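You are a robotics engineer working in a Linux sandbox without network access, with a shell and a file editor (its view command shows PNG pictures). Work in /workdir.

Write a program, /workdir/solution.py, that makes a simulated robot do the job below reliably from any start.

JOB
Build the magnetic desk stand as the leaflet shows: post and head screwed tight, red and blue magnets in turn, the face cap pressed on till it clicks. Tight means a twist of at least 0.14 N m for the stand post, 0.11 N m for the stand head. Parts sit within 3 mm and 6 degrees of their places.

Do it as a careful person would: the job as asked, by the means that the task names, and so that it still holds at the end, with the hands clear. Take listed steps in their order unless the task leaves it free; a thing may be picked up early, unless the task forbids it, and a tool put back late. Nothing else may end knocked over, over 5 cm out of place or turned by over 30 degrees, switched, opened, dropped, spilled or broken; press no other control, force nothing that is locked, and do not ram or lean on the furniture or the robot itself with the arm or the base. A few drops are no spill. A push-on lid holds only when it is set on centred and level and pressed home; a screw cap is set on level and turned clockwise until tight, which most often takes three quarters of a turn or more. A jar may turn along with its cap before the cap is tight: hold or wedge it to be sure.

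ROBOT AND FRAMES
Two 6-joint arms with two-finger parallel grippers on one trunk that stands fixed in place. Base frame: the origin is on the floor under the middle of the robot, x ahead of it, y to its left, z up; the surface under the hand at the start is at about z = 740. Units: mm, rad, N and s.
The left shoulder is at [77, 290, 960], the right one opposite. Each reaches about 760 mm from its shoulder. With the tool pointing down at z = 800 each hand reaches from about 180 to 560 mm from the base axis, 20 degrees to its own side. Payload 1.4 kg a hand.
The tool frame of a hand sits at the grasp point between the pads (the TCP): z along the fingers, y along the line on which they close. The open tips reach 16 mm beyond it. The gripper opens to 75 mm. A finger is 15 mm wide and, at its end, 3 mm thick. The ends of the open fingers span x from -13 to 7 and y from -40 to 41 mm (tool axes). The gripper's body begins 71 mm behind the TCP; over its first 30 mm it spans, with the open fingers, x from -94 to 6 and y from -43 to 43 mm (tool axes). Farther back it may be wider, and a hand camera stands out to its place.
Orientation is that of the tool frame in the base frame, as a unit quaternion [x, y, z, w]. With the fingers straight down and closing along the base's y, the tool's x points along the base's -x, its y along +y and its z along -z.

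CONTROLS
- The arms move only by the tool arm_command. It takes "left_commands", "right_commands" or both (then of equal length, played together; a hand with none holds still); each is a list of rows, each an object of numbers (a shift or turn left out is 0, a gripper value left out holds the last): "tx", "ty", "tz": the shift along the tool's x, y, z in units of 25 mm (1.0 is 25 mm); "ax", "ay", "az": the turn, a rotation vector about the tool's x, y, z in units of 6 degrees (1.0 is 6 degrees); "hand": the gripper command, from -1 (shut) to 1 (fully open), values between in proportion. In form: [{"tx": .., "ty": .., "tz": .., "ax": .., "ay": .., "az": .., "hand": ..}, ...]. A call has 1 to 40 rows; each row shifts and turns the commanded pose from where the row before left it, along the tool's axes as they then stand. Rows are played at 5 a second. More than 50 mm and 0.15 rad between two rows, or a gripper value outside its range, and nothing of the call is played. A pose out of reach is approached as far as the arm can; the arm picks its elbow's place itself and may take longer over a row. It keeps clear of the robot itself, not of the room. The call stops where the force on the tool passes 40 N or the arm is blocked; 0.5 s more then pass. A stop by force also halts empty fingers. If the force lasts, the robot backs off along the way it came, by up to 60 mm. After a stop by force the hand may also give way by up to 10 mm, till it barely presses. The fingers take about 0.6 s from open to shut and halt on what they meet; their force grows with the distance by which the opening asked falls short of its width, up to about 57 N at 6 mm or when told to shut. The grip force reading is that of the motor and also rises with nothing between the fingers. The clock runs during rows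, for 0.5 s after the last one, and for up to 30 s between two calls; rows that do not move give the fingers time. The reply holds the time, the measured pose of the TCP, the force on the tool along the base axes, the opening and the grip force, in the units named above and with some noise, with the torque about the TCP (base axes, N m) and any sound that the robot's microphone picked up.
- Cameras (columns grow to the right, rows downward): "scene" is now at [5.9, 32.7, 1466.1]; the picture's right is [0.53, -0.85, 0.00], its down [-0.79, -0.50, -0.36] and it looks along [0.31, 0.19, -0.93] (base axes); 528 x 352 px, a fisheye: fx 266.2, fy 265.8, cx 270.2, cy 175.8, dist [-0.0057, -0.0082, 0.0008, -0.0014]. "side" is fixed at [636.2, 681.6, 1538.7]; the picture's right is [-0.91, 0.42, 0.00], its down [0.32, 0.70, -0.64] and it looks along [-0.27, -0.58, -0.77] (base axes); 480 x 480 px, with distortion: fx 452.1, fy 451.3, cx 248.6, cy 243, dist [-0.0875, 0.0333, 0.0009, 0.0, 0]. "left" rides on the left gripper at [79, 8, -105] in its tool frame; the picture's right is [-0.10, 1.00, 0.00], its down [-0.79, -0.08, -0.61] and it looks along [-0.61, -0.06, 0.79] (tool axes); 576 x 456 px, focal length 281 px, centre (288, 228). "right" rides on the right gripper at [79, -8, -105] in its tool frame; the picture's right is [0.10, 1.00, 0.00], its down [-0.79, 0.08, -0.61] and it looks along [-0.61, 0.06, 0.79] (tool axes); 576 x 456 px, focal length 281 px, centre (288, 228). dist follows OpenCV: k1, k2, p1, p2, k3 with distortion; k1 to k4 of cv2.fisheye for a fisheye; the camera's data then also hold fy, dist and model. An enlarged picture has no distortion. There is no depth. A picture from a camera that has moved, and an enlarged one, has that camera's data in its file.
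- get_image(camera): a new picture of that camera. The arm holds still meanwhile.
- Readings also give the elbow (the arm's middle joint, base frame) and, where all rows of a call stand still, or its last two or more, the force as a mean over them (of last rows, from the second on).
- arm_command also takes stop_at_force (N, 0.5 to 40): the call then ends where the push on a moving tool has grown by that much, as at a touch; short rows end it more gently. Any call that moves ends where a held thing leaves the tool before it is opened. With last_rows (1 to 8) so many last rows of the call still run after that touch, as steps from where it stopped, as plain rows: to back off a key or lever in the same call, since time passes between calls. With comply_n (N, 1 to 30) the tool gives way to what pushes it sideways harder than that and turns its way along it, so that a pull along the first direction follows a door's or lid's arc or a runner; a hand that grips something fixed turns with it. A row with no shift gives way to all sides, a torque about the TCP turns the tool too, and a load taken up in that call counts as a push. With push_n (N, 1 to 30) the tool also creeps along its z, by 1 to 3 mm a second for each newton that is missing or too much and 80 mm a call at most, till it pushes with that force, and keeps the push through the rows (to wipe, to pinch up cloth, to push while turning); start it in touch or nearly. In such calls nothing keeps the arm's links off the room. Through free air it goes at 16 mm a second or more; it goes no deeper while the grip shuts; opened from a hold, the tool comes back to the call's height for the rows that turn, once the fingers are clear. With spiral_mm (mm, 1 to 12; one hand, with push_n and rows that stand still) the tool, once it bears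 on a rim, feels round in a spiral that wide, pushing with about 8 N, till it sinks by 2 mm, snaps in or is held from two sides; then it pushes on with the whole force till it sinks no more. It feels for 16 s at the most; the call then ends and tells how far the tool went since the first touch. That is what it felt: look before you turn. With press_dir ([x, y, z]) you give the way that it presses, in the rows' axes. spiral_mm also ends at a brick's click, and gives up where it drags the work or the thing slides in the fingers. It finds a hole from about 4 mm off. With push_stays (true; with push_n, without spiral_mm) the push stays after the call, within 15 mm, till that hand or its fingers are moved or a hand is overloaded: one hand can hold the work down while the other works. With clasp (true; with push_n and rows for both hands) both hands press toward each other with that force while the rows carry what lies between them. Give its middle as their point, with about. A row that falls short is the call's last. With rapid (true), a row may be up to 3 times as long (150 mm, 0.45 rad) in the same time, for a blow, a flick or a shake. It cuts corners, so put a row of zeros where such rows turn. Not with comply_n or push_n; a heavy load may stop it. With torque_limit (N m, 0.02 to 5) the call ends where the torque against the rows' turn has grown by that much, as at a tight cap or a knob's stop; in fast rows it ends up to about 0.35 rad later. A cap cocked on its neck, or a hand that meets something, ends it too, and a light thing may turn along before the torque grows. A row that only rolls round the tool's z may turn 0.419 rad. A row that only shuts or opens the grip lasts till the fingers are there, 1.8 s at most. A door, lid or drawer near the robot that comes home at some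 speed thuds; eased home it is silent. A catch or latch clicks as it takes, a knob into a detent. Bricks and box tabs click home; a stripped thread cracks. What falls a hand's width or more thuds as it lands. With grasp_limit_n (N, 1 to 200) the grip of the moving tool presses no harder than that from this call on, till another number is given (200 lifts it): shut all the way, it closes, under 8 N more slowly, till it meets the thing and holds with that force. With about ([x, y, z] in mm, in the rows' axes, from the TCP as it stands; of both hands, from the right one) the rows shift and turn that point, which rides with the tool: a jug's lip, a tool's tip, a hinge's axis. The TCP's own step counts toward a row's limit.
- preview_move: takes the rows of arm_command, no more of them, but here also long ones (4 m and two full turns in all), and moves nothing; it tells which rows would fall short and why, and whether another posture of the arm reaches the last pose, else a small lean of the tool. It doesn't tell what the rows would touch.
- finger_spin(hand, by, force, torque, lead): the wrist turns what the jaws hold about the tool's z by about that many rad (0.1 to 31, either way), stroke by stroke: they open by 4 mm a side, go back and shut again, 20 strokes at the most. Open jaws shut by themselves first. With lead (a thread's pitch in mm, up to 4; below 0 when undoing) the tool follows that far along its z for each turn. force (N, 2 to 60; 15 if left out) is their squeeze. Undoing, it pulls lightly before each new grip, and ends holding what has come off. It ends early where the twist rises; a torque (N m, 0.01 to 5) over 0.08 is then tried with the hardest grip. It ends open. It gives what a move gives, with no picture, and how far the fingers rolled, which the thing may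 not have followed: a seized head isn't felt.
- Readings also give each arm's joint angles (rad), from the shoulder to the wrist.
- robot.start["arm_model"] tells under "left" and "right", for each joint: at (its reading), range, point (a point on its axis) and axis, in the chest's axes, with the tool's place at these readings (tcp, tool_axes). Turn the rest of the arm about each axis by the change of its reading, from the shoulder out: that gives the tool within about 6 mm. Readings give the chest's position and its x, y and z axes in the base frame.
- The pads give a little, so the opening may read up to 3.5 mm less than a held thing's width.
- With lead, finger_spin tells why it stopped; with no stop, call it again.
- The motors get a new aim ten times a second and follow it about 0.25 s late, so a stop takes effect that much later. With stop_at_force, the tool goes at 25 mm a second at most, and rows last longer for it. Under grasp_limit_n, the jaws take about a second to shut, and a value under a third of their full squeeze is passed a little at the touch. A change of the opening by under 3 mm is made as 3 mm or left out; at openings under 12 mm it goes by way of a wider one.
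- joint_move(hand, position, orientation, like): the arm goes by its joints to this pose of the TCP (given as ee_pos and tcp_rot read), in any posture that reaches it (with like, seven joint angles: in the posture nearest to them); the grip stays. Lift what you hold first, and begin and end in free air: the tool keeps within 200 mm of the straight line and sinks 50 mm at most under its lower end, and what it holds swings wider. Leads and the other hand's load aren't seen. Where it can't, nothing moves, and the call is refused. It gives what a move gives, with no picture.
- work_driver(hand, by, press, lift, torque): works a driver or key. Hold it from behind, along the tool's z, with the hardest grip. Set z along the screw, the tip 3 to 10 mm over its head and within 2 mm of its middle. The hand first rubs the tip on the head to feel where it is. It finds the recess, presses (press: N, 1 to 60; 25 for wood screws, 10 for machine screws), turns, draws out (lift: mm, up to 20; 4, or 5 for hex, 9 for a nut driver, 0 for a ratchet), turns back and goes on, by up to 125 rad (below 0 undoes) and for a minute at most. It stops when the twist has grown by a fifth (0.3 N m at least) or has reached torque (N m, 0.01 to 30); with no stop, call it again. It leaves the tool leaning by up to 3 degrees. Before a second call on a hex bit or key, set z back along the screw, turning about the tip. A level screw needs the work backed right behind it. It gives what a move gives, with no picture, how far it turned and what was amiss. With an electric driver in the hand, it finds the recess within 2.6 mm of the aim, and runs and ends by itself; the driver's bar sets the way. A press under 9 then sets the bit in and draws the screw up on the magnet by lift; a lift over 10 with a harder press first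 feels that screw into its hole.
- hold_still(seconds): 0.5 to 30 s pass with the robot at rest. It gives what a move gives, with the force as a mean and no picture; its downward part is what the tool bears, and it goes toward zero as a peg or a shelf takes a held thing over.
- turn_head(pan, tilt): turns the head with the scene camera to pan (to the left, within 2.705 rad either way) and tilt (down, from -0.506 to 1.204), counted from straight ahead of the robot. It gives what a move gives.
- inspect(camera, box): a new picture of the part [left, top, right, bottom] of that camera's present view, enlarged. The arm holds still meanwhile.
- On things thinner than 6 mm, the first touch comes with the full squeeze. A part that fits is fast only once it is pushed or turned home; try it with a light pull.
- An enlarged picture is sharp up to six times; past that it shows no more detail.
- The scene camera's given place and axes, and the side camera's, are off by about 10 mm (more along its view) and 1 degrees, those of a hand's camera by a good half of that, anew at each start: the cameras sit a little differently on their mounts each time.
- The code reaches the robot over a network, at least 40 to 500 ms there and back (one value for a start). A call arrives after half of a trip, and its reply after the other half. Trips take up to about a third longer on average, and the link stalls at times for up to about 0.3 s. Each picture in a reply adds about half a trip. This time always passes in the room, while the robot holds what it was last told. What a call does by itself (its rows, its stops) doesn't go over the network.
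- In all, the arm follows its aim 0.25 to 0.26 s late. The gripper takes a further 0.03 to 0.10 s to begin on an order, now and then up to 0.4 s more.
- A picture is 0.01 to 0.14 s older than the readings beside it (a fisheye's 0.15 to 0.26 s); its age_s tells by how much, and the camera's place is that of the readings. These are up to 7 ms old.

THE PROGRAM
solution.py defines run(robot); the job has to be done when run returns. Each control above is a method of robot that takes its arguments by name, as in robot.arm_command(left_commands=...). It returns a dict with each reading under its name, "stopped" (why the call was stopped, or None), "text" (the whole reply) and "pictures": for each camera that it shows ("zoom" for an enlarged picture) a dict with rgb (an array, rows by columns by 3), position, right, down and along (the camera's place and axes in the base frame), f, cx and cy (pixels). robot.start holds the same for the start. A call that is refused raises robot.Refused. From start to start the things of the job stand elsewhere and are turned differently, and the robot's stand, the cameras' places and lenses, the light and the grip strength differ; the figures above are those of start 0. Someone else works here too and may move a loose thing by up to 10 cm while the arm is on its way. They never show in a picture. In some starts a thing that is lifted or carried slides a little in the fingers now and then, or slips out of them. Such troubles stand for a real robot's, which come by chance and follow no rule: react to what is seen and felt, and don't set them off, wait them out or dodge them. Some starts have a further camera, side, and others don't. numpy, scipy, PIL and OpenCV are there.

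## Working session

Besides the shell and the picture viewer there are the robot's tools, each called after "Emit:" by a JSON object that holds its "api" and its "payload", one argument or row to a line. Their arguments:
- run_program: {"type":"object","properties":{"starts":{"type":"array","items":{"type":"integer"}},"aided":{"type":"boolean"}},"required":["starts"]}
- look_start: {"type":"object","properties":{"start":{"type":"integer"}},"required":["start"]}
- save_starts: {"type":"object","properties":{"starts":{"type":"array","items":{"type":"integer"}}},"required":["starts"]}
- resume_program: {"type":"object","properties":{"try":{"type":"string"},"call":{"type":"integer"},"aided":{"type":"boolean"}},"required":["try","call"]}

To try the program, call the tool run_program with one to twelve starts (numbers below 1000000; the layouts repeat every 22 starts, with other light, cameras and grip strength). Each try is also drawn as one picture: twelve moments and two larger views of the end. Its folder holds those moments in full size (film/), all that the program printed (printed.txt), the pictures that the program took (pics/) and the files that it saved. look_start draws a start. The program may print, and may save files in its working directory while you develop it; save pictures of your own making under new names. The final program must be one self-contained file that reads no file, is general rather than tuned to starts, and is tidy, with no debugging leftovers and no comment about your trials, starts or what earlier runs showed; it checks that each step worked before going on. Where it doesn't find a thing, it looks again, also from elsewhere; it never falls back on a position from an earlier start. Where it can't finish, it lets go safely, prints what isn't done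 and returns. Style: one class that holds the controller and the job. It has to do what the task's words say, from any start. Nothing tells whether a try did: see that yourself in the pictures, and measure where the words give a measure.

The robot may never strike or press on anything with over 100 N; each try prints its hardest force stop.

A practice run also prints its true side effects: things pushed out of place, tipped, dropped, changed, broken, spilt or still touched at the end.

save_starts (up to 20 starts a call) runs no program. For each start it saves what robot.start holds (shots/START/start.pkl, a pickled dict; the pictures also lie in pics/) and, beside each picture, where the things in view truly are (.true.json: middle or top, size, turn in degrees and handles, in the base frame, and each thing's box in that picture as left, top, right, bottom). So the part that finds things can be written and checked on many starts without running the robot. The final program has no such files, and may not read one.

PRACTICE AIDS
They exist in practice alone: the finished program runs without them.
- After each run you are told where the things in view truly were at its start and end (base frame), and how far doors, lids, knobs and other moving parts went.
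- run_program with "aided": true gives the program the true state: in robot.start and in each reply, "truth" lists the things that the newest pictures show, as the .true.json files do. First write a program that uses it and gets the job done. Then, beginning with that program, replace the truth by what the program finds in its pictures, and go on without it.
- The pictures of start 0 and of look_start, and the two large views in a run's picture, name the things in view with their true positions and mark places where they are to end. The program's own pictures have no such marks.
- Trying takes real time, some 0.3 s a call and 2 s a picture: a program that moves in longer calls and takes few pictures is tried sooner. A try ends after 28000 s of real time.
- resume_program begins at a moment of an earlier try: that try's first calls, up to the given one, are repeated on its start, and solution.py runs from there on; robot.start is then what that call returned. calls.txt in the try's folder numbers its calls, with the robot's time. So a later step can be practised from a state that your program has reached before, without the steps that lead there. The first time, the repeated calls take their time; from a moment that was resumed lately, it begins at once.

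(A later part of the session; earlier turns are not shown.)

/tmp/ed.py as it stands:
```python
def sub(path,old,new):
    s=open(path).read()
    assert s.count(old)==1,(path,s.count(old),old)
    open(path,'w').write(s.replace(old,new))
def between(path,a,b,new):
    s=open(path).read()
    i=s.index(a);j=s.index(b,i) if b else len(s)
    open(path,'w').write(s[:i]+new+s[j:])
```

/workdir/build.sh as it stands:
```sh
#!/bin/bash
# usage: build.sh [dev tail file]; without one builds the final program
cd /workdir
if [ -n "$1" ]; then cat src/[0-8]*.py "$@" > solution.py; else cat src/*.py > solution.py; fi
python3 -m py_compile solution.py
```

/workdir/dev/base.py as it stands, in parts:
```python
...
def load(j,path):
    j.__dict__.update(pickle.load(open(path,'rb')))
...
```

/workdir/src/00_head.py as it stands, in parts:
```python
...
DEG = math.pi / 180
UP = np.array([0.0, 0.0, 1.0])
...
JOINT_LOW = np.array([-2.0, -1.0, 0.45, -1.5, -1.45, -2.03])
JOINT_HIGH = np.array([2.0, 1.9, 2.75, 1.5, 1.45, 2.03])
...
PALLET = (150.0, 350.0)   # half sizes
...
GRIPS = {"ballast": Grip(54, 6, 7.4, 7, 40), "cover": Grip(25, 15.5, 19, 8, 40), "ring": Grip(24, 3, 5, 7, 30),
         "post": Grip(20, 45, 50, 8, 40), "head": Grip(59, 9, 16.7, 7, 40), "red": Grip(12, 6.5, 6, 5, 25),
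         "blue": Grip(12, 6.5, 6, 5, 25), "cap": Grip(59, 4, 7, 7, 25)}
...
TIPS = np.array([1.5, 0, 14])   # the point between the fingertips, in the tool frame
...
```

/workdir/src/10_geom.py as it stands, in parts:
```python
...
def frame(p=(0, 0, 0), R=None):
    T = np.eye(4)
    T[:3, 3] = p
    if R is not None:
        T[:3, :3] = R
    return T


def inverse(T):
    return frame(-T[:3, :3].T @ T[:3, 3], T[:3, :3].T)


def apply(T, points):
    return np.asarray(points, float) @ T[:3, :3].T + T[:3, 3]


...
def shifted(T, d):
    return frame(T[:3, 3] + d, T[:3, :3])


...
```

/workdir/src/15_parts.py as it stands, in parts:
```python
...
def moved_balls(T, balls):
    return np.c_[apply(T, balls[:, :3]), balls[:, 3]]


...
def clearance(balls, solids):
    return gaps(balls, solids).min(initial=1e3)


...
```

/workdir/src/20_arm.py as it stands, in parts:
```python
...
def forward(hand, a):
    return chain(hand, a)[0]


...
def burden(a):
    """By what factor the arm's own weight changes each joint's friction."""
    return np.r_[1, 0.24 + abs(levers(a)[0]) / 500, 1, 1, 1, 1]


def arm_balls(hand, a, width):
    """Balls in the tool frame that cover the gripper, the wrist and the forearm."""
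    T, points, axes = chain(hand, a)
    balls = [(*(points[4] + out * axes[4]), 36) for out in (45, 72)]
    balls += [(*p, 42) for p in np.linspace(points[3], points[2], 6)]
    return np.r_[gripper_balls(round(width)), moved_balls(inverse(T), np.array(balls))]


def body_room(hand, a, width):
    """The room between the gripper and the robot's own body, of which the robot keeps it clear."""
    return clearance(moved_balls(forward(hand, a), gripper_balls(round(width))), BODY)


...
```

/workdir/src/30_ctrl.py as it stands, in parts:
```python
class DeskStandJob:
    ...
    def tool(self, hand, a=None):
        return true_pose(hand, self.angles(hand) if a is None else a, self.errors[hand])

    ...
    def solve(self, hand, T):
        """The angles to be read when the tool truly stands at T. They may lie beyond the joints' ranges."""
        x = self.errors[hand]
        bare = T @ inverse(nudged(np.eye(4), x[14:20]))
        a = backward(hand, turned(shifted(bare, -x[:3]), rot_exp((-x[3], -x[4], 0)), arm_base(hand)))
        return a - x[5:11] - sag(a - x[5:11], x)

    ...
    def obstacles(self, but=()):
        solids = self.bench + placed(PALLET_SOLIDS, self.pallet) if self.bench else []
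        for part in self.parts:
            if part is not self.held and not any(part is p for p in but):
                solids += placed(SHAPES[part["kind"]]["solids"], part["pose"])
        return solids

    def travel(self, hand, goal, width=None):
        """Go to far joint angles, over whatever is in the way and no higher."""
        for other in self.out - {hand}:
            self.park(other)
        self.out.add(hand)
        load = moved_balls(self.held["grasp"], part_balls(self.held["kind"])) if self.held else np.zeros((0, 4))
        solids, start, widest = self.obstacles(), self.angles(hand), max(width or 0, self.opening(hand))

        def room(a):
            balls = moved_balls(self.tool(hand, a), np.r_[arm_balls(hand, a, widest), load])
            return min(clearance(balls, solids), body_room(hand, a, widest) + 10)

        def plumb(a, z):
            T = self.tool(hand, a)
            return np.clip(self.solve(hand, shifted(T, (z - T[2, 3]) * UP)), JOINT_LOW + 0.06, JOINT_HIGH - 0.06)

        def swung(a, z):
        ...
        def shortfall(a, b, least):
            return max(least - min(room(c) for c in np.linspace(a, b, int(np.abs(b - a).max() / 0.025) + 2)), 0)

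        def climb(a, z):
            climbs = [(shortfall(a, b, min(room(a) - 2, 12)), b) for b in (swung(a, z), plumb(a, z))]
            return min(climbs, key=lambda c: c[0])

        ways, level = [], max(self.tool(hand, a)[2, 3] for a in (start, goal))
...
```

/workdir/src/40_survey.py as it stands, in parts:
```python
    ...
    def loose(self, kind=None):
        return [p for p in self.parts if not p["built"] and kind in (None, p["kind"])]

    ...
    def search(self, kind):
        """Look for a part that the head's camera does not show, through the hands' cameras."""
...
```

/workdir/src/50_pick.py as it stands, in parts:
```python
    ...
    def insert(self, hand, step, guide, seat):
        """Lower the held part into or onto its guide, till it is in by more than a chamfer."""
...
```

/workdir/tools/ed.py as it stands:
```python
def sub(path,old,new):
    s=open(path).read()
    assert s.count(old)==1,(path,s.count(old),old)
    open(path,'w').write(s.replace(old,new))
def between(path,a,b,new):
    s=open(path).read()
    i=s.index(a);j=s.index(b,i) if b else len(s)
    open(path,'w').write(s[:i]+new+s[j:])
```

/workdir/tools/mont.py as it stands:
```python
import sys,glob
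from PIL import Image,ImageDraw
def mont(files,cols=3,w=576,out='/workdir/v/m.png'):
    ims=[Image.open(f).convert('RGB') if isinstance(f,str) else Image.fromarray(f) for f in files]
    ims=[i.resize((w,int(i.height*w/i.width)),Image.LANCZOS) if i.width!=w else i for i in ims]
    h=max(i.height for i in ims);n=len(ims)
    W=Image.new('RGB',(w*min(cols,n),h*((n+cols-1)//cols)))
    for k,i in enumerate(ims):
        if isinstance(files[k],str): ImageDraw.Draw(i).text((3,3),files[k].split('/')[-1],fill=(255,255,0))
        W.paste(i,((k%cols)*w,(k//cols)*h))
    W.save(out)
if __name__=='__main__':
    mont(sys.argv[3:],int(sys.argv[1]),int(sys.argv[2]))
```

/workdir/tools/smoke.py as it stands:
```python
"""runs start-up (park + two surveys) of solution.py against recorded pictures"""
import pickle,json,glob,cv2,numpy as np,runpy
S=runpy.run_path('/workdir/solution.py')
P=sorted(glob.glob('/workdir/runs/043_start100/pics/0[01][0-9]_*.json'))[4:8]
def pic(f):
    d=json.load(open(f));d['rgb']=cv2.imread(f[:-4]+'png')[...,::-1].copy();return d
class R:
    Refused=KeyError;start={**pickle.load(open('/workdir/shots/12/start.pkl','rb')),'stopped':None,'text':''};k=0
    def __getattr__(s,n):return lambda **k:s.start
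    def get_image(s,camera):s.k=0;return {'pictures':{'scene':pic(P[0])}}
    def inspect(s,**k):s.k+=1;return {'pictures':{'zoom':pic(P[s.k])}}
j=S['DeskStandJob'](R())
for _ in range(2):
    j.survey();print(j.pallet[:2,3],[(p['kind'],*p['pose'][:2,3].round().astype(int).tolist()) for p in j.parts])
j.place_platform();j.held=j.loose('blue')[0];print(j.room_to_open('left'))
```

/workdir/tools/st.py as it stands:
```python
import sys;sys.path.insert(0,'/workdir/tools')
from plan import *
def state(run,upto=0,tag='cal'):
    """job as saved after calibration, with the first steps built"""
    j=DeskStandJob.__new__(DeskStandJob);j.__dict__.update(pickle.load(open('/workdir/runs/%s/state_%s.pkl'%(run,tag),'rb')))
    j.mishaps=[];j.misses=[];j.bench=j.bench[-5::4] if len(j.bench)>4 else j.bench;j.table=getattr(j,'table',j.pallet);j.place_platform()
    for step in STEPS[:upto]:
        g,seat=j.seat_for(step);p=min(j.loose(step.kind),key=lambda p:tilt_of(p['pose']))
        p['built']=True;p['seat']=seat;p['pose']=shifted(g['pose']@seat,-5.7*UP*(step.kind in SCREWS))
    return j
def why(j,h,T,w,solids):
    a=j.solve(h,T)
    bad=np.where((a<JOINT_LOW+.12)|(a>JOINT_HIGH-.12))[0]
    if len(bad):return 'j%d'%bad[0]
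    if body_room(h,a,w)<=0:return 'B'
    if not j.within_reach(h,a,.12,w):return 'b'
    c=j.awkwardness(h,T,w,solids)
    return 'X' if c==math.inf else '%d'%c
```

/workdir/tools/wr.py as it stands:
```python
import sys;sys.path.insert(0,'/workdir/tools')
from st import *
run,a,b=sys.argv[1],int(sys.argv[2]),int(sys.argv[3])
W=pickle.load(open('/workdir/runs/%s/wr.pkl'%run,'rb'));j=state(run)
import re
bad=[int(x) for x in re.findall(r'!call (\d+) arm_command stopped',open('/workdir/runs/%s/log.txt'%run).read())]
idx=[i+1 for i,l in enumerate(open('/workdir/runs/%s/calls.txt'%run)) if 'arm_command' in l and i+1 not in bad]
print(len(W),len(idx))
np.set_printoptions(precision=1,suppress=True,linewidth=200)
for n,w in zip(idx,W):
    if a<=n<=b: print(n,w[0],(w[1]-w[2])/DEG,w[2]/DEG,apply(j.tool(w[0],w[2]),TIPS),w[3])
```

```bash
cd /workdir && python3 tools/wr.py 051_start336 913 925; sed -n 913,926p runs/051_start336/calls.txt | tr '\n' ';'; echo; python3 tools/wr.py 051_start314 845 862; python3 tools/wr.py 051_start314 975 992;  python3 tools/wr.py 051_start345 796 814; python3 tools/mont.py 3 400 runs/051_start336/v/139.jpg runs/051_start336/v/140.jpg runs/051_start314/v/039.jpg
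```

```text
873 873
913 left [ 0.2 -2.5  0.7  0.4 -0.1  0.5] [-13.2  63.1  59.5  76.8  20.5  43.9] [461.6 307.  789.2] [1.2, 0.3, -0.6]
914 left [ 0.2 -1.7 -0.2  1.   0.  -0. ] [-13.1  59.1  59.5  80.6  20.5  43.9] [458.9 307.3 821.5] [2.0, -0.8, -1.1]
915 left [ 0.4 -1.8  0.9 -1.  -0.5 -1.1] [  0.2  15.1 130.8  -2.1  -0.9  -0.3] [452.9 303.8 814.8] [1.7, -1.3, -0.6]
916 left [ 0.2  0.8  0.9 -1.3 -0.  -0.8] [  0.4  21.9 130.8  -9.   -0.9  -0.5] [461.  305.4 783.8] [0.8, 0.0, 1.4]
918 left [ 0.3  1.  -1.2 -0.8 -0.1  0. ] [  0.3  24.2 130.4 -10.8  -0.8  -0.5] [464.3 305.6 774.4] [-2.4, 0.2, 1.4]
919 left [ 0.3  0.8 -0.2 -0.6  0.  -0. ] [  0.4  26.2 130.4 -12.5  -0.8  -0.5] [464.8 305.9 765. ] [-0.9, -0.8, 1.4]
922 left [-0.  -0.2 -0.2  0.  -0.  -0. ] [  0.3  27.2 130.4 -12.5  -0.8  -0.5] [461.2 305.7 758.4] [-1.7, 0.5, 4.1]
923 left [ 0.  -0.3 -0.2  0.   0.2  0.1] [  0.3  27.2 130.4 -12.5  -0.9  -0.6] [461.4 304.7 758.4] [-0.6, 1.0, 0.1]
924 left [ 0.  -1.6 -0.2  1.2  0.1  0. ] [  0.3  18.5 130.3  -5.9  -1.   -0.6] [462.5 304.1 803. ] [0.6, -0.8, -2.0]
925 left [-0.1 -0.7 -0.7  0.7  0.1 -0.2] [  0.4 -24.5 128.7  38.2  -1.1  -0.4] [346.4 299.7 969.3] [0.0, -0.1, -0.9]
913 2069.6 s arm_command;914 2072.6 s arm_command;915 2077.0 s arm_command;916 2079.3 s arm_command;917 2079.7 s inspect;918 2082.6 s arm_command;919 2084.7 s arm_command;920 2085.2 s inspect;921 2087.1 s arm_command;922 2088.4 s arm_command;923 2090.3 s arm_command;924 2093.9 s arm_command;925 2098.5 s arm_command;926 2102.2 s arm_command;
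1026 1026
845 left [ 0.4  0.8 -0.3 -0.9  0.  -0. ] [-32.9  24.6 150.1 -35.7  21.3 -25.4] [390.  150.6 746.5] [-0.1, -0.1, 1.7]
847 left [ 0.4 -0.6 -0.2  1.1  0.   0. ] [-32.9  24.9 150.1 -36.8  21.3 -25.4] [392.4 148.8 747.1] [0.9, 0.6, -0.5]
848 left [ 0.6 -0.3 -0.2 -0.4 -0.3  0.1] [-33.1  25.  150.1 -36.4  21.6 -25.5] [391.  149.7 746. ] [-0.6, 0.1, 1.3]
849 left [ 0.4 -0.5 -0.3  0.7 -0.4 -0.1] [-32.9  25.3 150.1 -37.1  22.  -25.4] [393.2 151.1 746.4] [0.2, -0.1, 0.5]
850 left [ 0.4 -0.3 -0.2  0.   0.  -0. ] [-32.9  25.3 150.1 -37.2  22.  -25.4] [393.1 151.  746.3] [0.0, 0.8, 0.6]
851 left [ 0.3 -0.2 -0.2 -0.1  0.   0. ] [-32.8  25.2 150.1 -37.1  22.  -25.4] [393.4 151.5 746.6] [0.2, -0.2, -1.3]
852 left [ 0.4 -0.3 -0.2 -0.1 -0.   0.1] [-32.9  25.2 150.1 -37.   22.  -25.5] [393.2 151.2 746.5] [-0.1, 1.6, 0.1]
853 left [ 0.1 -0.2 -0.2  0.   0.1 -0.1] [-32.9  25.2 150.1 -37.   21.9 -25.4] [393.2 151.  746.6] [-0.4, 0.3, -0.5]
854 left [-0.  -0.2 -0.2 -0.1  0.   0. ] [-33.   25.2 150.1 -36.9  21.9 -25.4] [392.7 150.1 746.6] [1.0, 0.7, -0.6]
855 left [-0.2  0.3 -0.1 -1.1  0.1  0. ] [-33.2  24.6 150.  -35.8  21.8 -25.4] [391.1 149.7 747.5] [1.0, -0.2, -2.5]
856 left [-0.4 -0.1 -0.2 -0.9  0.2 -0. ] [-32.9  24.3 150.  -34.9  21.6 -25.4] [389.5 152.  746.6] [-0.1, 0.2, -1.8]
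857 left [-0.5 -0.3 -0.2  0.1  0.4 -0. ] [-32.9  24.4 150.  -35.   21.2 -25.3] [389.1 150.7 746.3] [0.9, -0.7, -1.6]
858 left [-0.5 -0.5 -0.2  0.5  0.  -0. ] [-32.9  24.6 150.  -35.5  21.2 -25.3] [389.9 150.1 746.3] [-1.1, 0.1, 1.2]
859 left [-0.4 -0.3 -0.2  0.  -0.   0. ] [-33.   24.6 150.  -35.5  21.2 -25.3] [389.8 149.7 746.4] [-1.7, -0.1, 0.4]
860 left [-0.5 -0.2 -0.2 -0.1 -0.1 -0.1] [-33.   24.6 150.  -35.4  21.3 -25.2] [389.9 150.4 746.3] [-1.9, 1.1, 0.7]
861 left [-0.5 -1.   0.1  0.   0.5 -0.2] [-32.1  11.5 149.7 -23.3  19.8 -23.6] [390.9 151.2 792. ] [0.7, 0.2, -1.7]
862 left [-1.6 -1.3 -0.4  1.3  1.5 -0.5] [-31.  -25.  132.2  29.9  18.3 -23.1] [355.  173.3 969.7] [-0.8, -1.1, -0.5]
1026 1026
975 right [-0.7  1.8  0.5 -1.4  0.7  1.1] [18.6 71.9 43.8 23.3  2.2 -4.7] [ 688.9 -101.   769.9] [-5.7, -2.2, 0.9]
977 right [-0.7 -0.4 -0.3  0.8  1.1  0.1] [18.6 72.1 43.9 22.5  1.1 -4.8] [ 692.  -103.7  769.5] [0.9, 0.6, -0.9]
978 right [-0.6 -1.6  1.5 -1.5  0.7 -0.3] [18.5 73.4 42.1 24.   0.4 -4.5] [ 691.  -107.2  762.8] [0.8, 0.1, -1.3]
979 right [-0.7 -0.2 -0.4 -0.  -0.6  0. ] [18.5 73.4 42.3 24.1  1.  -4.5] [ 689.6 -105.5  761.7] [4.3, 1.2, -1.3]
980 right [-0.7 -0.3 -0.2 -0.2 -0.1  0. ] [18.5 73.4 42.3 24.2  1.1 -4.5] [ 688.8 -105.3  761.1] [1.0, 1.2, -0.6]
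981 right [-0.7 -0.3 -0.  -0.7  0.1 -0. ] [18.5 73.4 42.1 25.   1.  -4.5] [ 687.2 -106.1  760.8] [-1.8, 0.4, -1.6]
982 right [-0.7 -0.3 -0.2  0.8  0.1  0. ] [18.5 73.4 42.1 24.1  0.9 -4.5] [ 690.2 -105.4  762.8] [2.7, 0.7, -1.1]
983 right [-0.6 -0.3 -0.5  0.3 -0.1 -0.1] [18.5 73.4 42.4 23.9  1.  -4.4] [ 689.8 -105.6  761.3] [4.8, 1.4, -0.5]
984 right [-0.7  0.5 -0.5 -0.4 -0.   0. ] [18.5 72.6 42.7 24.3  1.  -4.4] [ 689.6 -105.5  767.3] [-1.6, -0.6, -0.3]
985 right [-0.7 -0.3  0.2 -0.   0.1 -0. ] [18.6 72.6 42.2 24.3  1.  -4.4] [ 691.5 -104.5  770.4] [-1.8, -0.2, -0.9]
986 right [-0.8 -0.8  2.4 -1.5  0.4  0.1] [18.6 73.1 39.6 25.8  0.6 -4.5] [ 695.9 -103.8  778.3] [-2.1, -0.4, -0.1]
987 right [-0.8 -1.1  0.8 -1.4  0.1 -0.1] [18.6 73.9 38.6 27.2  0.5 -4.4] [ 692.8 -104.9  772.6] [-0.8, 0.9, -1.2]
988 right [-0.7 -0.3 -0.3  0.3  0.   0. ] [18.6 73.9 38.7 26.9  0.5 -4.4] [ 693.7 -104.5  773.1] [0.5, -1.2, -0.8]
989 right [-0.7 -0.3 -1.1  0.7 -0.   0. ] [18.6 73.9 39.5 26.2  0.5 -4.4] [ 692.8 -105.3  769.2] [4.4, 0.9, 0.0]
990 right [-0.7 -0.3 -1.1  0.7 -0.1 -0. ] [18.6 74.  40.4 25.5  0.6 -4.4] [ 691.2 -105.7  764.4] [3.3, 0.9, -1.3]
991 right [-0.6 -0.6 -0.6  1.6 -0.   0. ] [18.5 67.7 40.8 28.6  0.6 -4.4] [ 696.5 -104.6  824.6] [5.3, 1.9, -0.3]
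992 right [-0.6  0.2 -2.   2.  -0.1  0.1] [18.4 48.7 42.5 44.2  0.7 -4.5] [ 656.5 -117.7  981.4] [0.5, 0.1, -0.9]
812 812
797 right [-0.3  1.   0.6 -0.7  0.9  0.7] [ 17.8  33.9 120.8  50.6   7.   23.9] [ 217.8 -199.1  764.2] [0.4, 0.5, 0.5]
798 right [-0.4  1.  -0.1 -0.8  0.9  0. ] [ 17.8  36.4 120.7  48.    7.   23.9] [ 219.7 -198.6  751.1] [-1.4, -0.2, 2.2]
800 right [-0.3 -0.3 -0.2  0.1 -0.  -0. ] [ 17.8  36.4 120.7  47.9   7.   23.9] [ 219.9 -198.6  750.8] [0.1, 0.7, -0.4]
801 right [-0.3 -0.3 -0.2 -0.  -0.1  0. ] [ 17.8  36.5 120.7  47.9   7.   23.9] [ 219.8 -198.5  750.7] [-0.8, 0.5, 0.7]
802 right [-0.3 -0.2 -0.3  0.   0.  -0. ] [ 17.8  36.4 120.7  47.9   7.   23.9] [ 219.8 -198.5  750.8] [0.6, 0.4, 2.7]
803 right [-0.3 -0.3 -0.2 -0.  -0.   0. ] [ 17.7  36.5 120.7  47.9   7.1  23.9] [ 219.8 -198.6  750.7] [0.3, 0.7, 0.0]
804 right [-0.2 -0.3 -0.2  0.  -0.1  0. ] [ 17.7  36.5 120.7  47.9   7.2  23.9] [ 219.8 -198.4  750.7] [0.1, -0.1, -0.8]
805 right [-0.  -0.4 -0.1 -0.1 -0.2  0.1] [ 17.5  36.6 120.6  48.    7.4  23.8] [ 219.8 -198.5  750.8] [0.6, -0.1, 1.9]
806 right [ 0.  -0.4 -0.1 -0.1 -0.3  0. ] [ 17.4  36.7 120.5  48.1   7.7  23.8] [ 219.4 -198.1  750.8] [0.2, -0.4, 0.7]
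807 right [ 0.1 -0.2 -0.3  0.  -0.1 -0. ] [ 17.3  36.7 120.6  48.1   7.8  23.8] [ 219.4 -198.   750.9] [1.2, 0.0, 1.7]
808 right [-0.1 -0.3 -0.2 -0.  -0.  -0. ] [ 17.5  36.7 120.6  48.1   7.8  23.8] [ 219.  -197.3  750.9] [2.5, -0.9, 3.0]
809 right [-0.1 -0.3 -0.2  0.  -0.  -0. ] [ 17.5  36.7 120.6  48.1   7.8  23.8] [ 219.1 -197.3  750.9] [1.2, 0.1, 3.0]
810 right [-0.1 -0.3 -0.2 -0.  -0.   0. ] [ 17.4  36.7 120.6  48.1   7.8  23.8] [ 219.1 -197.5  750.9] [3.1, 0.7, 4.6]
811 right [ 0.1 -0.2 -0.4  0.2  0.   0. ] [ 17.5  36.6 120.7  47.9   7.8  23.7] [ 219.  -197.4  750.7] [3.4, -0.7, 4.4]
812 right [ 0.3 -0.3 -0.2 -0.1  0.   0. ] [ 17.5  36.6 120.7  48.    7.8  23.7] [ 219.  -197.4  750.9] [0.4, -0.9, 4.0]
813 right [ 0.3 -0.2 -0.3 -0.2  0.4  0. ] [ 17.5  36.6 120.7  48.2   7.4  23.7] [ 218.2 -198.8  751. ] [1.7, -1.5, 4.5]
814 right [ 0.1 -1.3 -0.8  2.8  0.1  0.8] [ 17.   27.5 121.3  53.6   7.3  23.7] [ 224.2 -199.1  790.3] [1.4, 2.0, -0.7]
```

View /workdir/v/m.png

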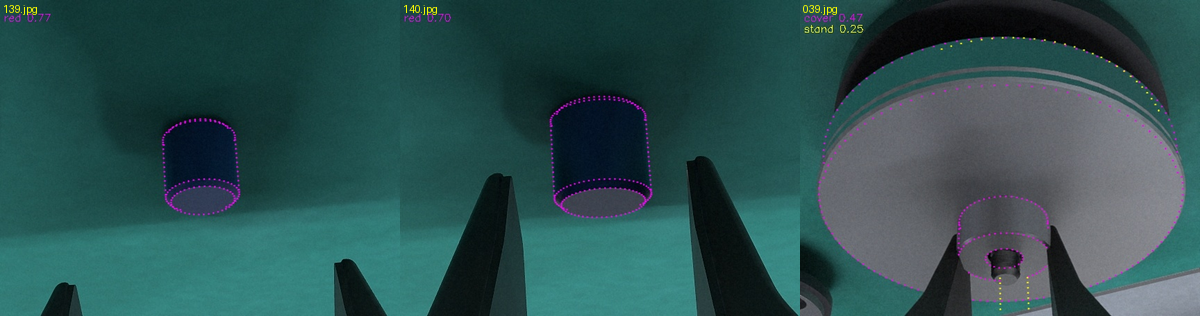

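```bash
cd /workdir && cat > /tmp/o.py <<'E'
import sys,re;sys.path.insert(0,'/workdir/tools')
from st import *
J=[];L=[]
for f in sorted(glob.glob('/workdir/runs/04[589]*/wr.pkl')+glob.glob('/workdir/runs/05*/wr.pkl')):
    run=f.split('/')[-2];W=pickle.load(open(f,'rb'));j=state(run);log=open(f.replace('wr.pkl','log.txt')).read()
    bad=[int(x) for x in re.findall(r'!call (\d+) arm_command stopped',log)]
    C=[l.split() for l in open(f.replace('wr.pkl','calls.txt'))]
    idx=[i+1 for i,l in enumerate(C) if 'arm_command' in l and i+1 not in bad]
    if len(idx)!=len(W):continue
    w=dict(zip(idx,W))
    for k,z0,n in re.findall(r'PICK (\w+) .* at \[.* (\d+)\.\].*# (\d+)',log):
        n=int(n);i=n-2;seq=[]
        while 'inspect' not in C[i-1]:seq.append(i);i-=1
        while i not in w:i-=1
        seq=[i]+seq[::-1]
        z=[min(apply(j.tool(w[i][0],w[i][2]),[(7,0,16),(-4,0,16)])[:,2]) for i in seq]
        J.append((k,z[0]-z[-1],z[-1]-min(z),len(z)-1,run,n,np.argmin(z)))
    m=re.search(r'kick (\[.*\])',log);L.append(np.array(m.group(1)[1:-1].split(),float))
A=np.array([x[1:4] for x in J]);print(len(A),'start above final',np.percentile(A[:,0],[1,10,50,90,99]).round(1),'lowest under final',np.percentile(A[:,1],[50,80,90,97,99,100]).round(1))
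print([(x[0],round(x[1],1),round(x[2],1),x[3],int(x[6])) for x in J if x[2]>3])
print(np.percentile(L,[10,50,90],axis=0).round(1))
E
python3 /tmp/o.py; tail -1 runs/051_start336/log.txt
```

```text
476 start above final [-1.2  0.9  3.   5.2  8.9] lowest under final [0.2 2.4 3.7 4.7 5.5 8.3]
[('post', np.float64(-0.9), np.float64(3.9), 3, 2), ('head', np.float64(5.1), np.float64(5.3), 5, 1), ('red', np.float64(1.3), np.float64(3.6), 6, 2), ('red', np.float64(6.6), np.float64(4.2), 11, 7), ('red', np.float64(4.7), np.float64(3.1), 6, 1), ('blue', np.float64(0.3), np.float64(3.1), 3, 1), ('blue', np.float64(5.2), np.float64(4.0), 2, 1), ('red', np.float64(-0.8), np.float64(5.4), 8, 1), ('blue', np.float64(6.1), np.float64(5.5), 12, 10), ('blue', np.float64(2.2), np.float64(3.7), 5, 1), ('cap', np.float64(5.2), np.float64(8.3), 11, 5), ('red', np.float64(1.4), np.float64(5.0), 12, 3), ('red', np.float64(1.8), np.float64(4.1), 3, 1), ('blue', np.float64(2.4), np.float64(4.1), 4, 1), ('red', np.float64(6.9), np.float64(3.0), 2, 1), ('red', np.float64(1.6), np.float64(4.5), 8, 1), ('red', np.float64(2.7), np.float64(3.6), 6, 1), ('red', np.float64(2.5), np.float64(3.9), 6, 1), ('red', np.float64(0.6), np.float64(4.3), 11, 2), ('ballast', np.float64(0.9), np.float64(4.0), 12, 4), ('post', np.float64(2.3), np.float64(5.8), 7, 1), ('blue', np.float64(3.7), np.float64(3.3), 6, 3), ('blue', np.float64(2.1), np.float64(3.2), 4, 1), ('head', np.float64(3.4), np.float64(4.6), 10, 2), ('red', np.float64(1.1), np.float64(5.3), 3, 1), ('red', np.float64(2.3), np.float64(4.2), 2, 1), ('post', np.float64(1.8), np.float64(4.7), 7, 2), ('head', np.float64(0.8), np.float64(8.3), 12, 1), ('red', np.float64(2.1), np.float64(4.1), 3, 1), ('red', np.float64(3.1), np.float64(3.5), 3, 1), ('blue',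 np.float64(0.6), np.float64(3.4), 3, 1), ('blue', np.float64(2.9), np.float64(3.1), 6, 1), ('post', np.float64(5.6), np.float64(4.6), 9, 1), ('red', np.float64(2.3), np.float64(4.1), 8, 1), ('blue', np.float64(-3.0), np.float64(3.0), 10, 0), ('blue', np.float64(0.9), np.float64(5.2), 2, 1), ('blue', np.float64(3.0), np.float64(4.4), 4, 1), ('cap', np.float64(-2.3), np.float64(4.5), 12, 4), ('red', np.float64(6.5), np.float64(4.5), 7, 6), ('post', np.float64(0.1), np.float64(3.4), 2, 1), ('blue', np.float64(3.1), np.float64(3.7), 4, 1), ('head', np.float64(4.8), np.float64(5.1), 4, 1), ('blue', np.float64(1.6), np.float64(3.6), 4, 2), ('post', np.float64(4.1), np.float64(6.2), 3, 1), ('post', np.float64(3.1), np.float64(7.2), 6, 1), ('red', np.float64(9.6), np.float64(3.3), 10, 6), ('head', np.float64(5.0), np.float64(3.9), 6, 1), ('red', np.float64(1.3), np.float64(3.7), 8, 1), ('post', np.float64(2.1), np.float64(3.1), 2, 1), ('head', np.float64(5.2), np.float64(5.5), 9, 4), ('red', np.float64(4.1), np.float64(3.9), 6, 1), ('red', np.float64(4.6), np.float64(4.0), 4, 1), ('blue', np.float64(-0.7), np.float64(3.2), 12, 9), ('red', np.float64(1.9), np.float64(4.2), 12, 7), ('red', np.float64(0.8), np.float64(3.8), 4, 1), ('blue', np.float64(0.1), np.float64(3.4), 3, 2), ('blue', np.float64(2.0), np.float64(4.7), 3, 1), ('red', np.float64(-1.1), np.float64(3.9), 5, 2), ('post', np.float64(1.9), np.float64(4.1), 5, 3), ('blue', np.float64(3.2), np.float64(3.8), 12, 2), ('post', np.float64(3.6), np.float64(3.4), 5, 2), ('red', np.float64(2.8), np.float64(4.7), 2, 1), ('blue', np.float64(1.3), np.float64(4.3), 2, 1), ('blue', np.float64(2.5), np.float64(3.1), 4, 1), ('blue', np.float64(4.3), np.float64(3.6), 4, 1), ('blue', np.float64(2.9), np.float64(4.6), 4, 1), ('cap', np.float64(4.3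), np.float64(4.4), 5, 1), ('post', np.float64(3.0), np.float64(4.0), 9, 1), ('blue', np.float64(3.5), np.float64(3.7), 6, 3), ('red', np.float64(4.0), np.float64(3.1), 5, 2), ('red', np.float64(2.3), np.float64(4.6), 4, 1)]
[[1.  2.4 2.  0.8 0.8 1.2 1.  2.1 2.  1.  0.8 1.2]
 [1.  2.7 2.  1.3 1.2 1.3 1.  2.4 2.  1.3 1.2 1.3]
 [1.  3.  2.  1.7 1.6 2.  1.  3.  2.  1.8 1.4 1.3]]
lag [0.45 1.25 1.02 0.98 0.78 0.82] [0.09 1.33 0.71 0.82 0.77 0.76] kick [1.   3.1  2.   1.73 1.43 1.3  1.   3.07 2.   1.38 1.91 1.3 ]
```

```bash
cd /workdir && cat > /tmp/o2.py <<'E'
import sys,re;sys.path.insert(0,'/workdir/tools')
from st import *
J=[]
for f in sorted(glob.glob('/workdir/runs/04[589]*/wr.pkl')+glob.glob('/workdir/runs/05*/wr.pkl')):
    run=f.split('/')[-2];W=pickle.load(open(f,'rb'));log=open(f.replace('wr.pkl','log.txt')).read()
    bad=[int(x) for x in re.findall(r'!call (\d+) arm_command stopped',log)]
    C=[l.split() for l in open(f.replace('wr.pkl','calls.txt'))]
    idx=[i+1 for i,l in enumerate(C) if 'arm_command' in l and i+1 not in bad]
    if len(idx)!=len(W):continue
    w=dict(zip(idx,W))
    for k,z0,n in re.findall(r'PICK (\w+) .* at \[.* (\d+)\.\].*# (\d+)',log):
        n=int(n);i=n-2;seq=[]
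        while 'inspect' not in C[i-1]:seq.append(i);i-=1
        while i not in w:i-=1
        seq=[i]+seq[::-1];h=w[i][0]
        z=[min(apply(forward(h,w[i][2]),[(7,0,16),(-4,0,16)])[:,2]) for i in seq]
        if len(z)>1:J.append((burden(w[seq[0]][2])[1],z[0]-z[-1],z[0]-z[1],z[-1]-min(z),len(z)-1,(w[seq[1]][2]-w[seq[0]][2])[1]/DEG))
A=np.array(J)
for lo,hi in ((0,.8),(.8,.9),(.9,1.),(1.,1.1),(1.1,1.2),(1.2,2)):
    B=A[(A[:,0]>=lo)&(A[:,0]<hi)];D=B[B[:,1]>1.5]
    print(lo,hi,len(B),'need %.1f'%D[:,1].mean(),'first',np.percentile(D[:,2],[10,30,50,70,90]).round(1),'deg',np.percentile(D[:,5],[10,30,50,70,90]).round(2),'over>3: %.2f'%(B[:,3]>3).mean(),'pulses %.1f'%B[:,4].mean(),'12s %.2f'%(B[:,4]>11).mean())
E
python3 /tmp/o2.py
```

```text
0 0.8 69 need 2.6 first [1.3 1.7 2.2 2.5 3.1] deg [0.31 0.43 0.49 0.6  0.71] over>3: 0.01 pulses 4.5 12s 0.09
0.8 0.9 81 need 3.0 first [1.1 2.2 3.1 3.7 5.7] deg [0.31 0.48 0.55 0.7  1.06] over>3: 0.15 pulses 4.6 12s 0.12
0.9 1.0 74 need 3.6 first [1.5 2.  2.8 3.9 5.7] deg [0.28 0.37 0.49 0.63 0.91] over>3: 0.05 pulses 4.3 12s 0.01
1.0 1.1 66 need 3.7 first [2.4 3.4 4.1 4.6 6.4] deg [0.38 0.5  0.61 0.67 0.87] over>3: 0.05 pulses 4.4 12s 0.06
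1.1 1.2 68 need 3.9 first [2.4 3.8 4.8 5.8 6.9] deg [0.33 0.5  0.64 0.77 0.95] over>3: 0.18 pulses 3.7 12s 0.04
1.2 2 118 need 4.7 first [1.5 3.9 5.7 6.9 9.2] deg [0.25 0.45 0.63 0.77 1.07] over>3: 0.32 pulses 5.5 12s 0.11
```

```bash
cd /workdir && cat > /tmp/p.py <<'E'
import sys,re;sys.path.insert(0,'/workdir/tools')
from st import *
R=[]
for f in sorted(sum([glob.glob('/workdir/runs/%s*/wr.pkl'%p) for p in sys.argv[1:]],[])):
    run=f.split('/')[-2];W=pickle.load(open(f,'rb'));j=state(run)
    for kind,g in itertools.groupby(W,key=lambda w:w[5]):
        if not kind:continue
        P=np.array([apply(inverse(j.pallet)@j.tool(w[0],w[2]),TIPS) for w in g])
        out=np.max(np.abs(P[:,:2])-PALLET,1)
        R.append((out.max()-out[0],out.max(),P[:,0].min(),P[:,2].max()))
        if out.max()>max(out[0]+15,0):print(run[4:],kind,P[:4].round().astype(int).tolist())
R=np.array(R);print(len(R),(R[:,1]>0).sum(),(R[:,2]<-150).sum(),(R[:,2]<-190).sum())
E
python3 /tmp/p.py 051 | cut -c1-130
```

```text
start314 red [[-94, 258, 34], [-179, 242, 188], [37, -13, 181], [39, -14, 169]]
start314 blue [[-127, 64, 36], [-234, 101, 201], [12, -18, 199], [20, -18, 182]]
start314 blue [[-96, 261, 36], [-201, 243, 199], [34, 10, 200], [42, 6, 184]]
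start314 cap [[-107, -119, 27], [-157, -76, 198], [17, 1, 194], [25, -4, 178]]
start336 red [[-74, 201, 35], [-157, 199, 189], [36, -32, 184], [37, -32, 171]]
start336 blue [[-124, 128, 35], [-224, 149, 200], [16, -11, 199], [23, -16, 182]]
start336 blue [[-80, 199, 34], [-174, 186, 203], [45, -22, 199], [51, -21, 183]]
start336 cap [[-104, -38, 29], [-170, 5, 196], [33, -8, 197], [44, -12, 182]]
start341 red [[-132, -199, 36], [-151, -151, 182], [45, -21, 185], [42, -22, 168]]
start342 red [[-134, -179, 35], [-192, -199, 184], [56, -20, 181], [56, -23, 162]]
start342 blue [[-103, -231, 35], [-161, -235, 201], [48, 10, 202], [56, 12, 183]]
start342 blue [[-98, -268, 37], [-174, -275, 199], [34, -17, 197], [42, -13, 183]]
start342 blue [[-122, -42, 35], [-204, -108, 205], [64, -16, 198], [70, -13, 179]]
start345 blue [[-105, -262, 34], [-154, -262, 199], [30, 17, 199], [42, 27, 189]]
start345 blue [[-120, 34, 34], [-160, 85, 200], [17, 2, 199], [25, -3, 186]]
147 34 23 5
```

```bash
cd /workdir && cat > /tmp/e.py <<'E'
import sys;sys.path.insert(0,'/workdir/tools')
from ed import sub
sub('src/30_ctrl.py','''        """Go to far joint angles, over whatever is in the way and no higher."""
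''','''        """Go to far joint angles, over whatever is in the way and no higher. A load is kept over the mat."""
''')
sub('src/30_ctrl.py','''        def plumb(a, z):
            T = self.tool(hand, a)
            return np.clip(self.solve(hand, shifted(T, (z - T[2, 3]) * UP)), JOINT_LOW + 0.06, JOINT_HIGH - 0.06)
''','''        def plumb(a, z, inward=False):
            T = self.over_mat(self.tool(hand, a)) if inward else self.tool(hand, a)
            return np.clip(self.solve(hand, shifted(T, (z - T[2, 3]) * UP)), JOINT_LOW + 0.06, JOINT_HIGH - 0.06)
''')
sub('src/30_ctrl.py','''        def climb(a, z):
            climbs = [(shortfall(a, b, min(room(a) - 2, 12)), b) for b in (swung(a, z), plumb(a, z))]
            return min(climbs, key=lambda c: c[0])
''','''        def climb(a, z):
            tops = ([plumb(a, z, inward=True)] if self.held and a is start else []) + [swung(a, z), plumb(a, z)]
            return min(((shortfall(a, b, min(room(a) - 2, 12)), b) for b in tops), key=lambda c: c[0])
''')
sub('src/30_ctrl.py','''    def travel(self,''','''    def over_mat(self, T):
        """The pose nearest to T that is well within the mat's rim."""
        here, most = apply(inverse(self.pallet), T[:3, 3]), np.r_[PALLET, np.inf] - 35
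        return frame(apply(self.pallet, here.clip(-most, most)), T[:3, :3])

    def travel(self,''')
E
python3 /tmp/e.py && cat > /tmp/q.py <<'E'
import sys,re;sys.path.insert(0,'/workdir/tools')
from st import *
UPTO={'ballast':0,'cover':2,'ring':3,'post':4,'head':5,'red':6,'blue':9,'cap':12};R=[]
for f in sorted(sum([glob.glob('/workdir/runs/%s*/wr.pkl'%p) for p in sys.argv[1:]],[])):
    run=f.split('/')[-2];W=pickle.load(open(f,'rb'))
    for kind,g in itertools.groupby(W,key=lambda w:w[5]):
        g=list(g)
        if not kind or len(g)<4:continue
        j=state(run,UPTO[kind]);h=g[0][0];a0=g[0][2];j.out={h};T=j.tool(h,a0)
        p=min(j.loose(kind),key=lambda p:np.linalg.norm(p['pose'][:3,3]-T[:3,3]))
        p['grasp']=inverse(T)@frame(apply(T,TIPS)-(GRIPS[kind].height+2)*UP,p['pose'][:3,:3] if kind=='ballast' else np.eye(3));j.held=p
        path=[a0];j.angles=lambda h:a0;j.opening=lambda h:GRIPS[kind].width;j.steer=lambda h,b,**k:path.append(b)
        j.travel(h,g[3][2])
        A=np.vstack([np.linspace(a,b,12) for a,b in zip(path,path[1:])]);S=j.obstacles()
        P=np.array([apply(inverse(j.pallet)@j.tool(h,a),TIPS) for a in A]);out=np.max(np.abs(P[:,:2])-PALLET,1)
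        br=[body_room(h,a,30) for a in A];rm=[clearance(moved_balls(j.tool(h,a),arm_balls(h,a,30)),S) for a in A[:12]]
        R.append((out.max()-max(out[0],-15),min(br),min(rm)))
        if out.max()>max(out[0]+5,-10) or min(br)<min(br[0],br[-1],15)-1:print(run[4:],kind,P[::12].round().astype(int).tolist(),'minx %d'%P[:,0].min(),'body %d %d'%(br[0],min(br)),path[1].round(2))
R=np.array(R);print(len(R),np.percentile(R,[0,5,50,95,100],axis=0).round())
E
python3 /tmp/q.py 051 049 | cut -c1-170
```

```text
start227 red [[111, -51, 33], [40, -5, 177], [-170, 185, 286]] minx -170 body 235 31 [-0.55  0.97  0.51  1.44 -0.   -0.06]
321 [[-110.   -2.  -16.]
 [ -86.    7.    9.]
 [ -39.   91.   26.]
 [   0.  206.   38.]
 [  35.  249.   47.]]
```

```bash
cd /workdir && ./build.sh && python3 tools/smoke.py; awk 'length>120' src/*.py; wc -l solution.py; diff <(cat backup_051/src/*.py 2>/dev/null || cat backup_051/*.py) <(cat src/*.py) | head -100
```

```text
[506.84130859  -6.54385376] [('foot', 548, -7), ('cover', 602, 339), ('head', 546, -195), ('cap', 670, -272), ('ballast', 478, 129), ('ballast', 412, 129), ('post', 583, 128), ('ring', 434, 259), ('red', 450, -241), ('red', 465, -273), ('red', 372, -185), ('blue', 405, -272), ('blue', 401, -235), ('blue', 341, 9)]
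[506.92665406  -6.45855454] [('foot', 548, -7), ('cover', 602, 339), ('head', 546, -195), ('cap', 669, -272), ('ballast', 478, 128), ('ballast', 412, 129), ('post', 583, 128), ('ring', 434, 259), ('red', 465, -273), ('red', 450, -241), ('red', 372, -185), ('blue', 405, -272), ('blue', 401, -235), ('blue', 341, 9)]
4
2057 solution.py
1039a1040,1044
>     def over_mat(self, T):
>         """The pose nearest to T that is well within the mat's rim."""
>         here, most = apply(inverse(self.pallet), T[:3, 3]), np.r_[PALLET, np.inf] - 35
>         return frame(apply(self.pallet, here.clip(-most, most)), T[:3, :3])
> 
1041c1046
<         """Go to far joint angles, over whatever is in the way and no higher."""
---
>         """Go to far joint angles, over whatever is in the way and no higher. A load is kept over the mat."""
1052,1053c1057,1058
<         def plumb(a, z):
<             T = self.tool(hand, a)
---
>         def plumb(a, z, inward=False):
>             T = self.over_mat(self.tool(hand, a)) if inward else self.tool(hand, a)
1069,1070c1074,1075
<             climbs = [(shortfall(a, b, min(room(a) - 2, 12)), b) for b in (swung(a, z), plumb(a, z))]
<             return min(climbs, key=lambda c: c[0])
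---
>             tops = ([plumb(a, z, inward=True)] if self.held and a is start else []) + [swung(a, z), plumb(a, z)]
>             return min(((shortfall(a, b, min(room(a) - 2, 12)), b) for b in tops), key=lambda c: c[0])
```

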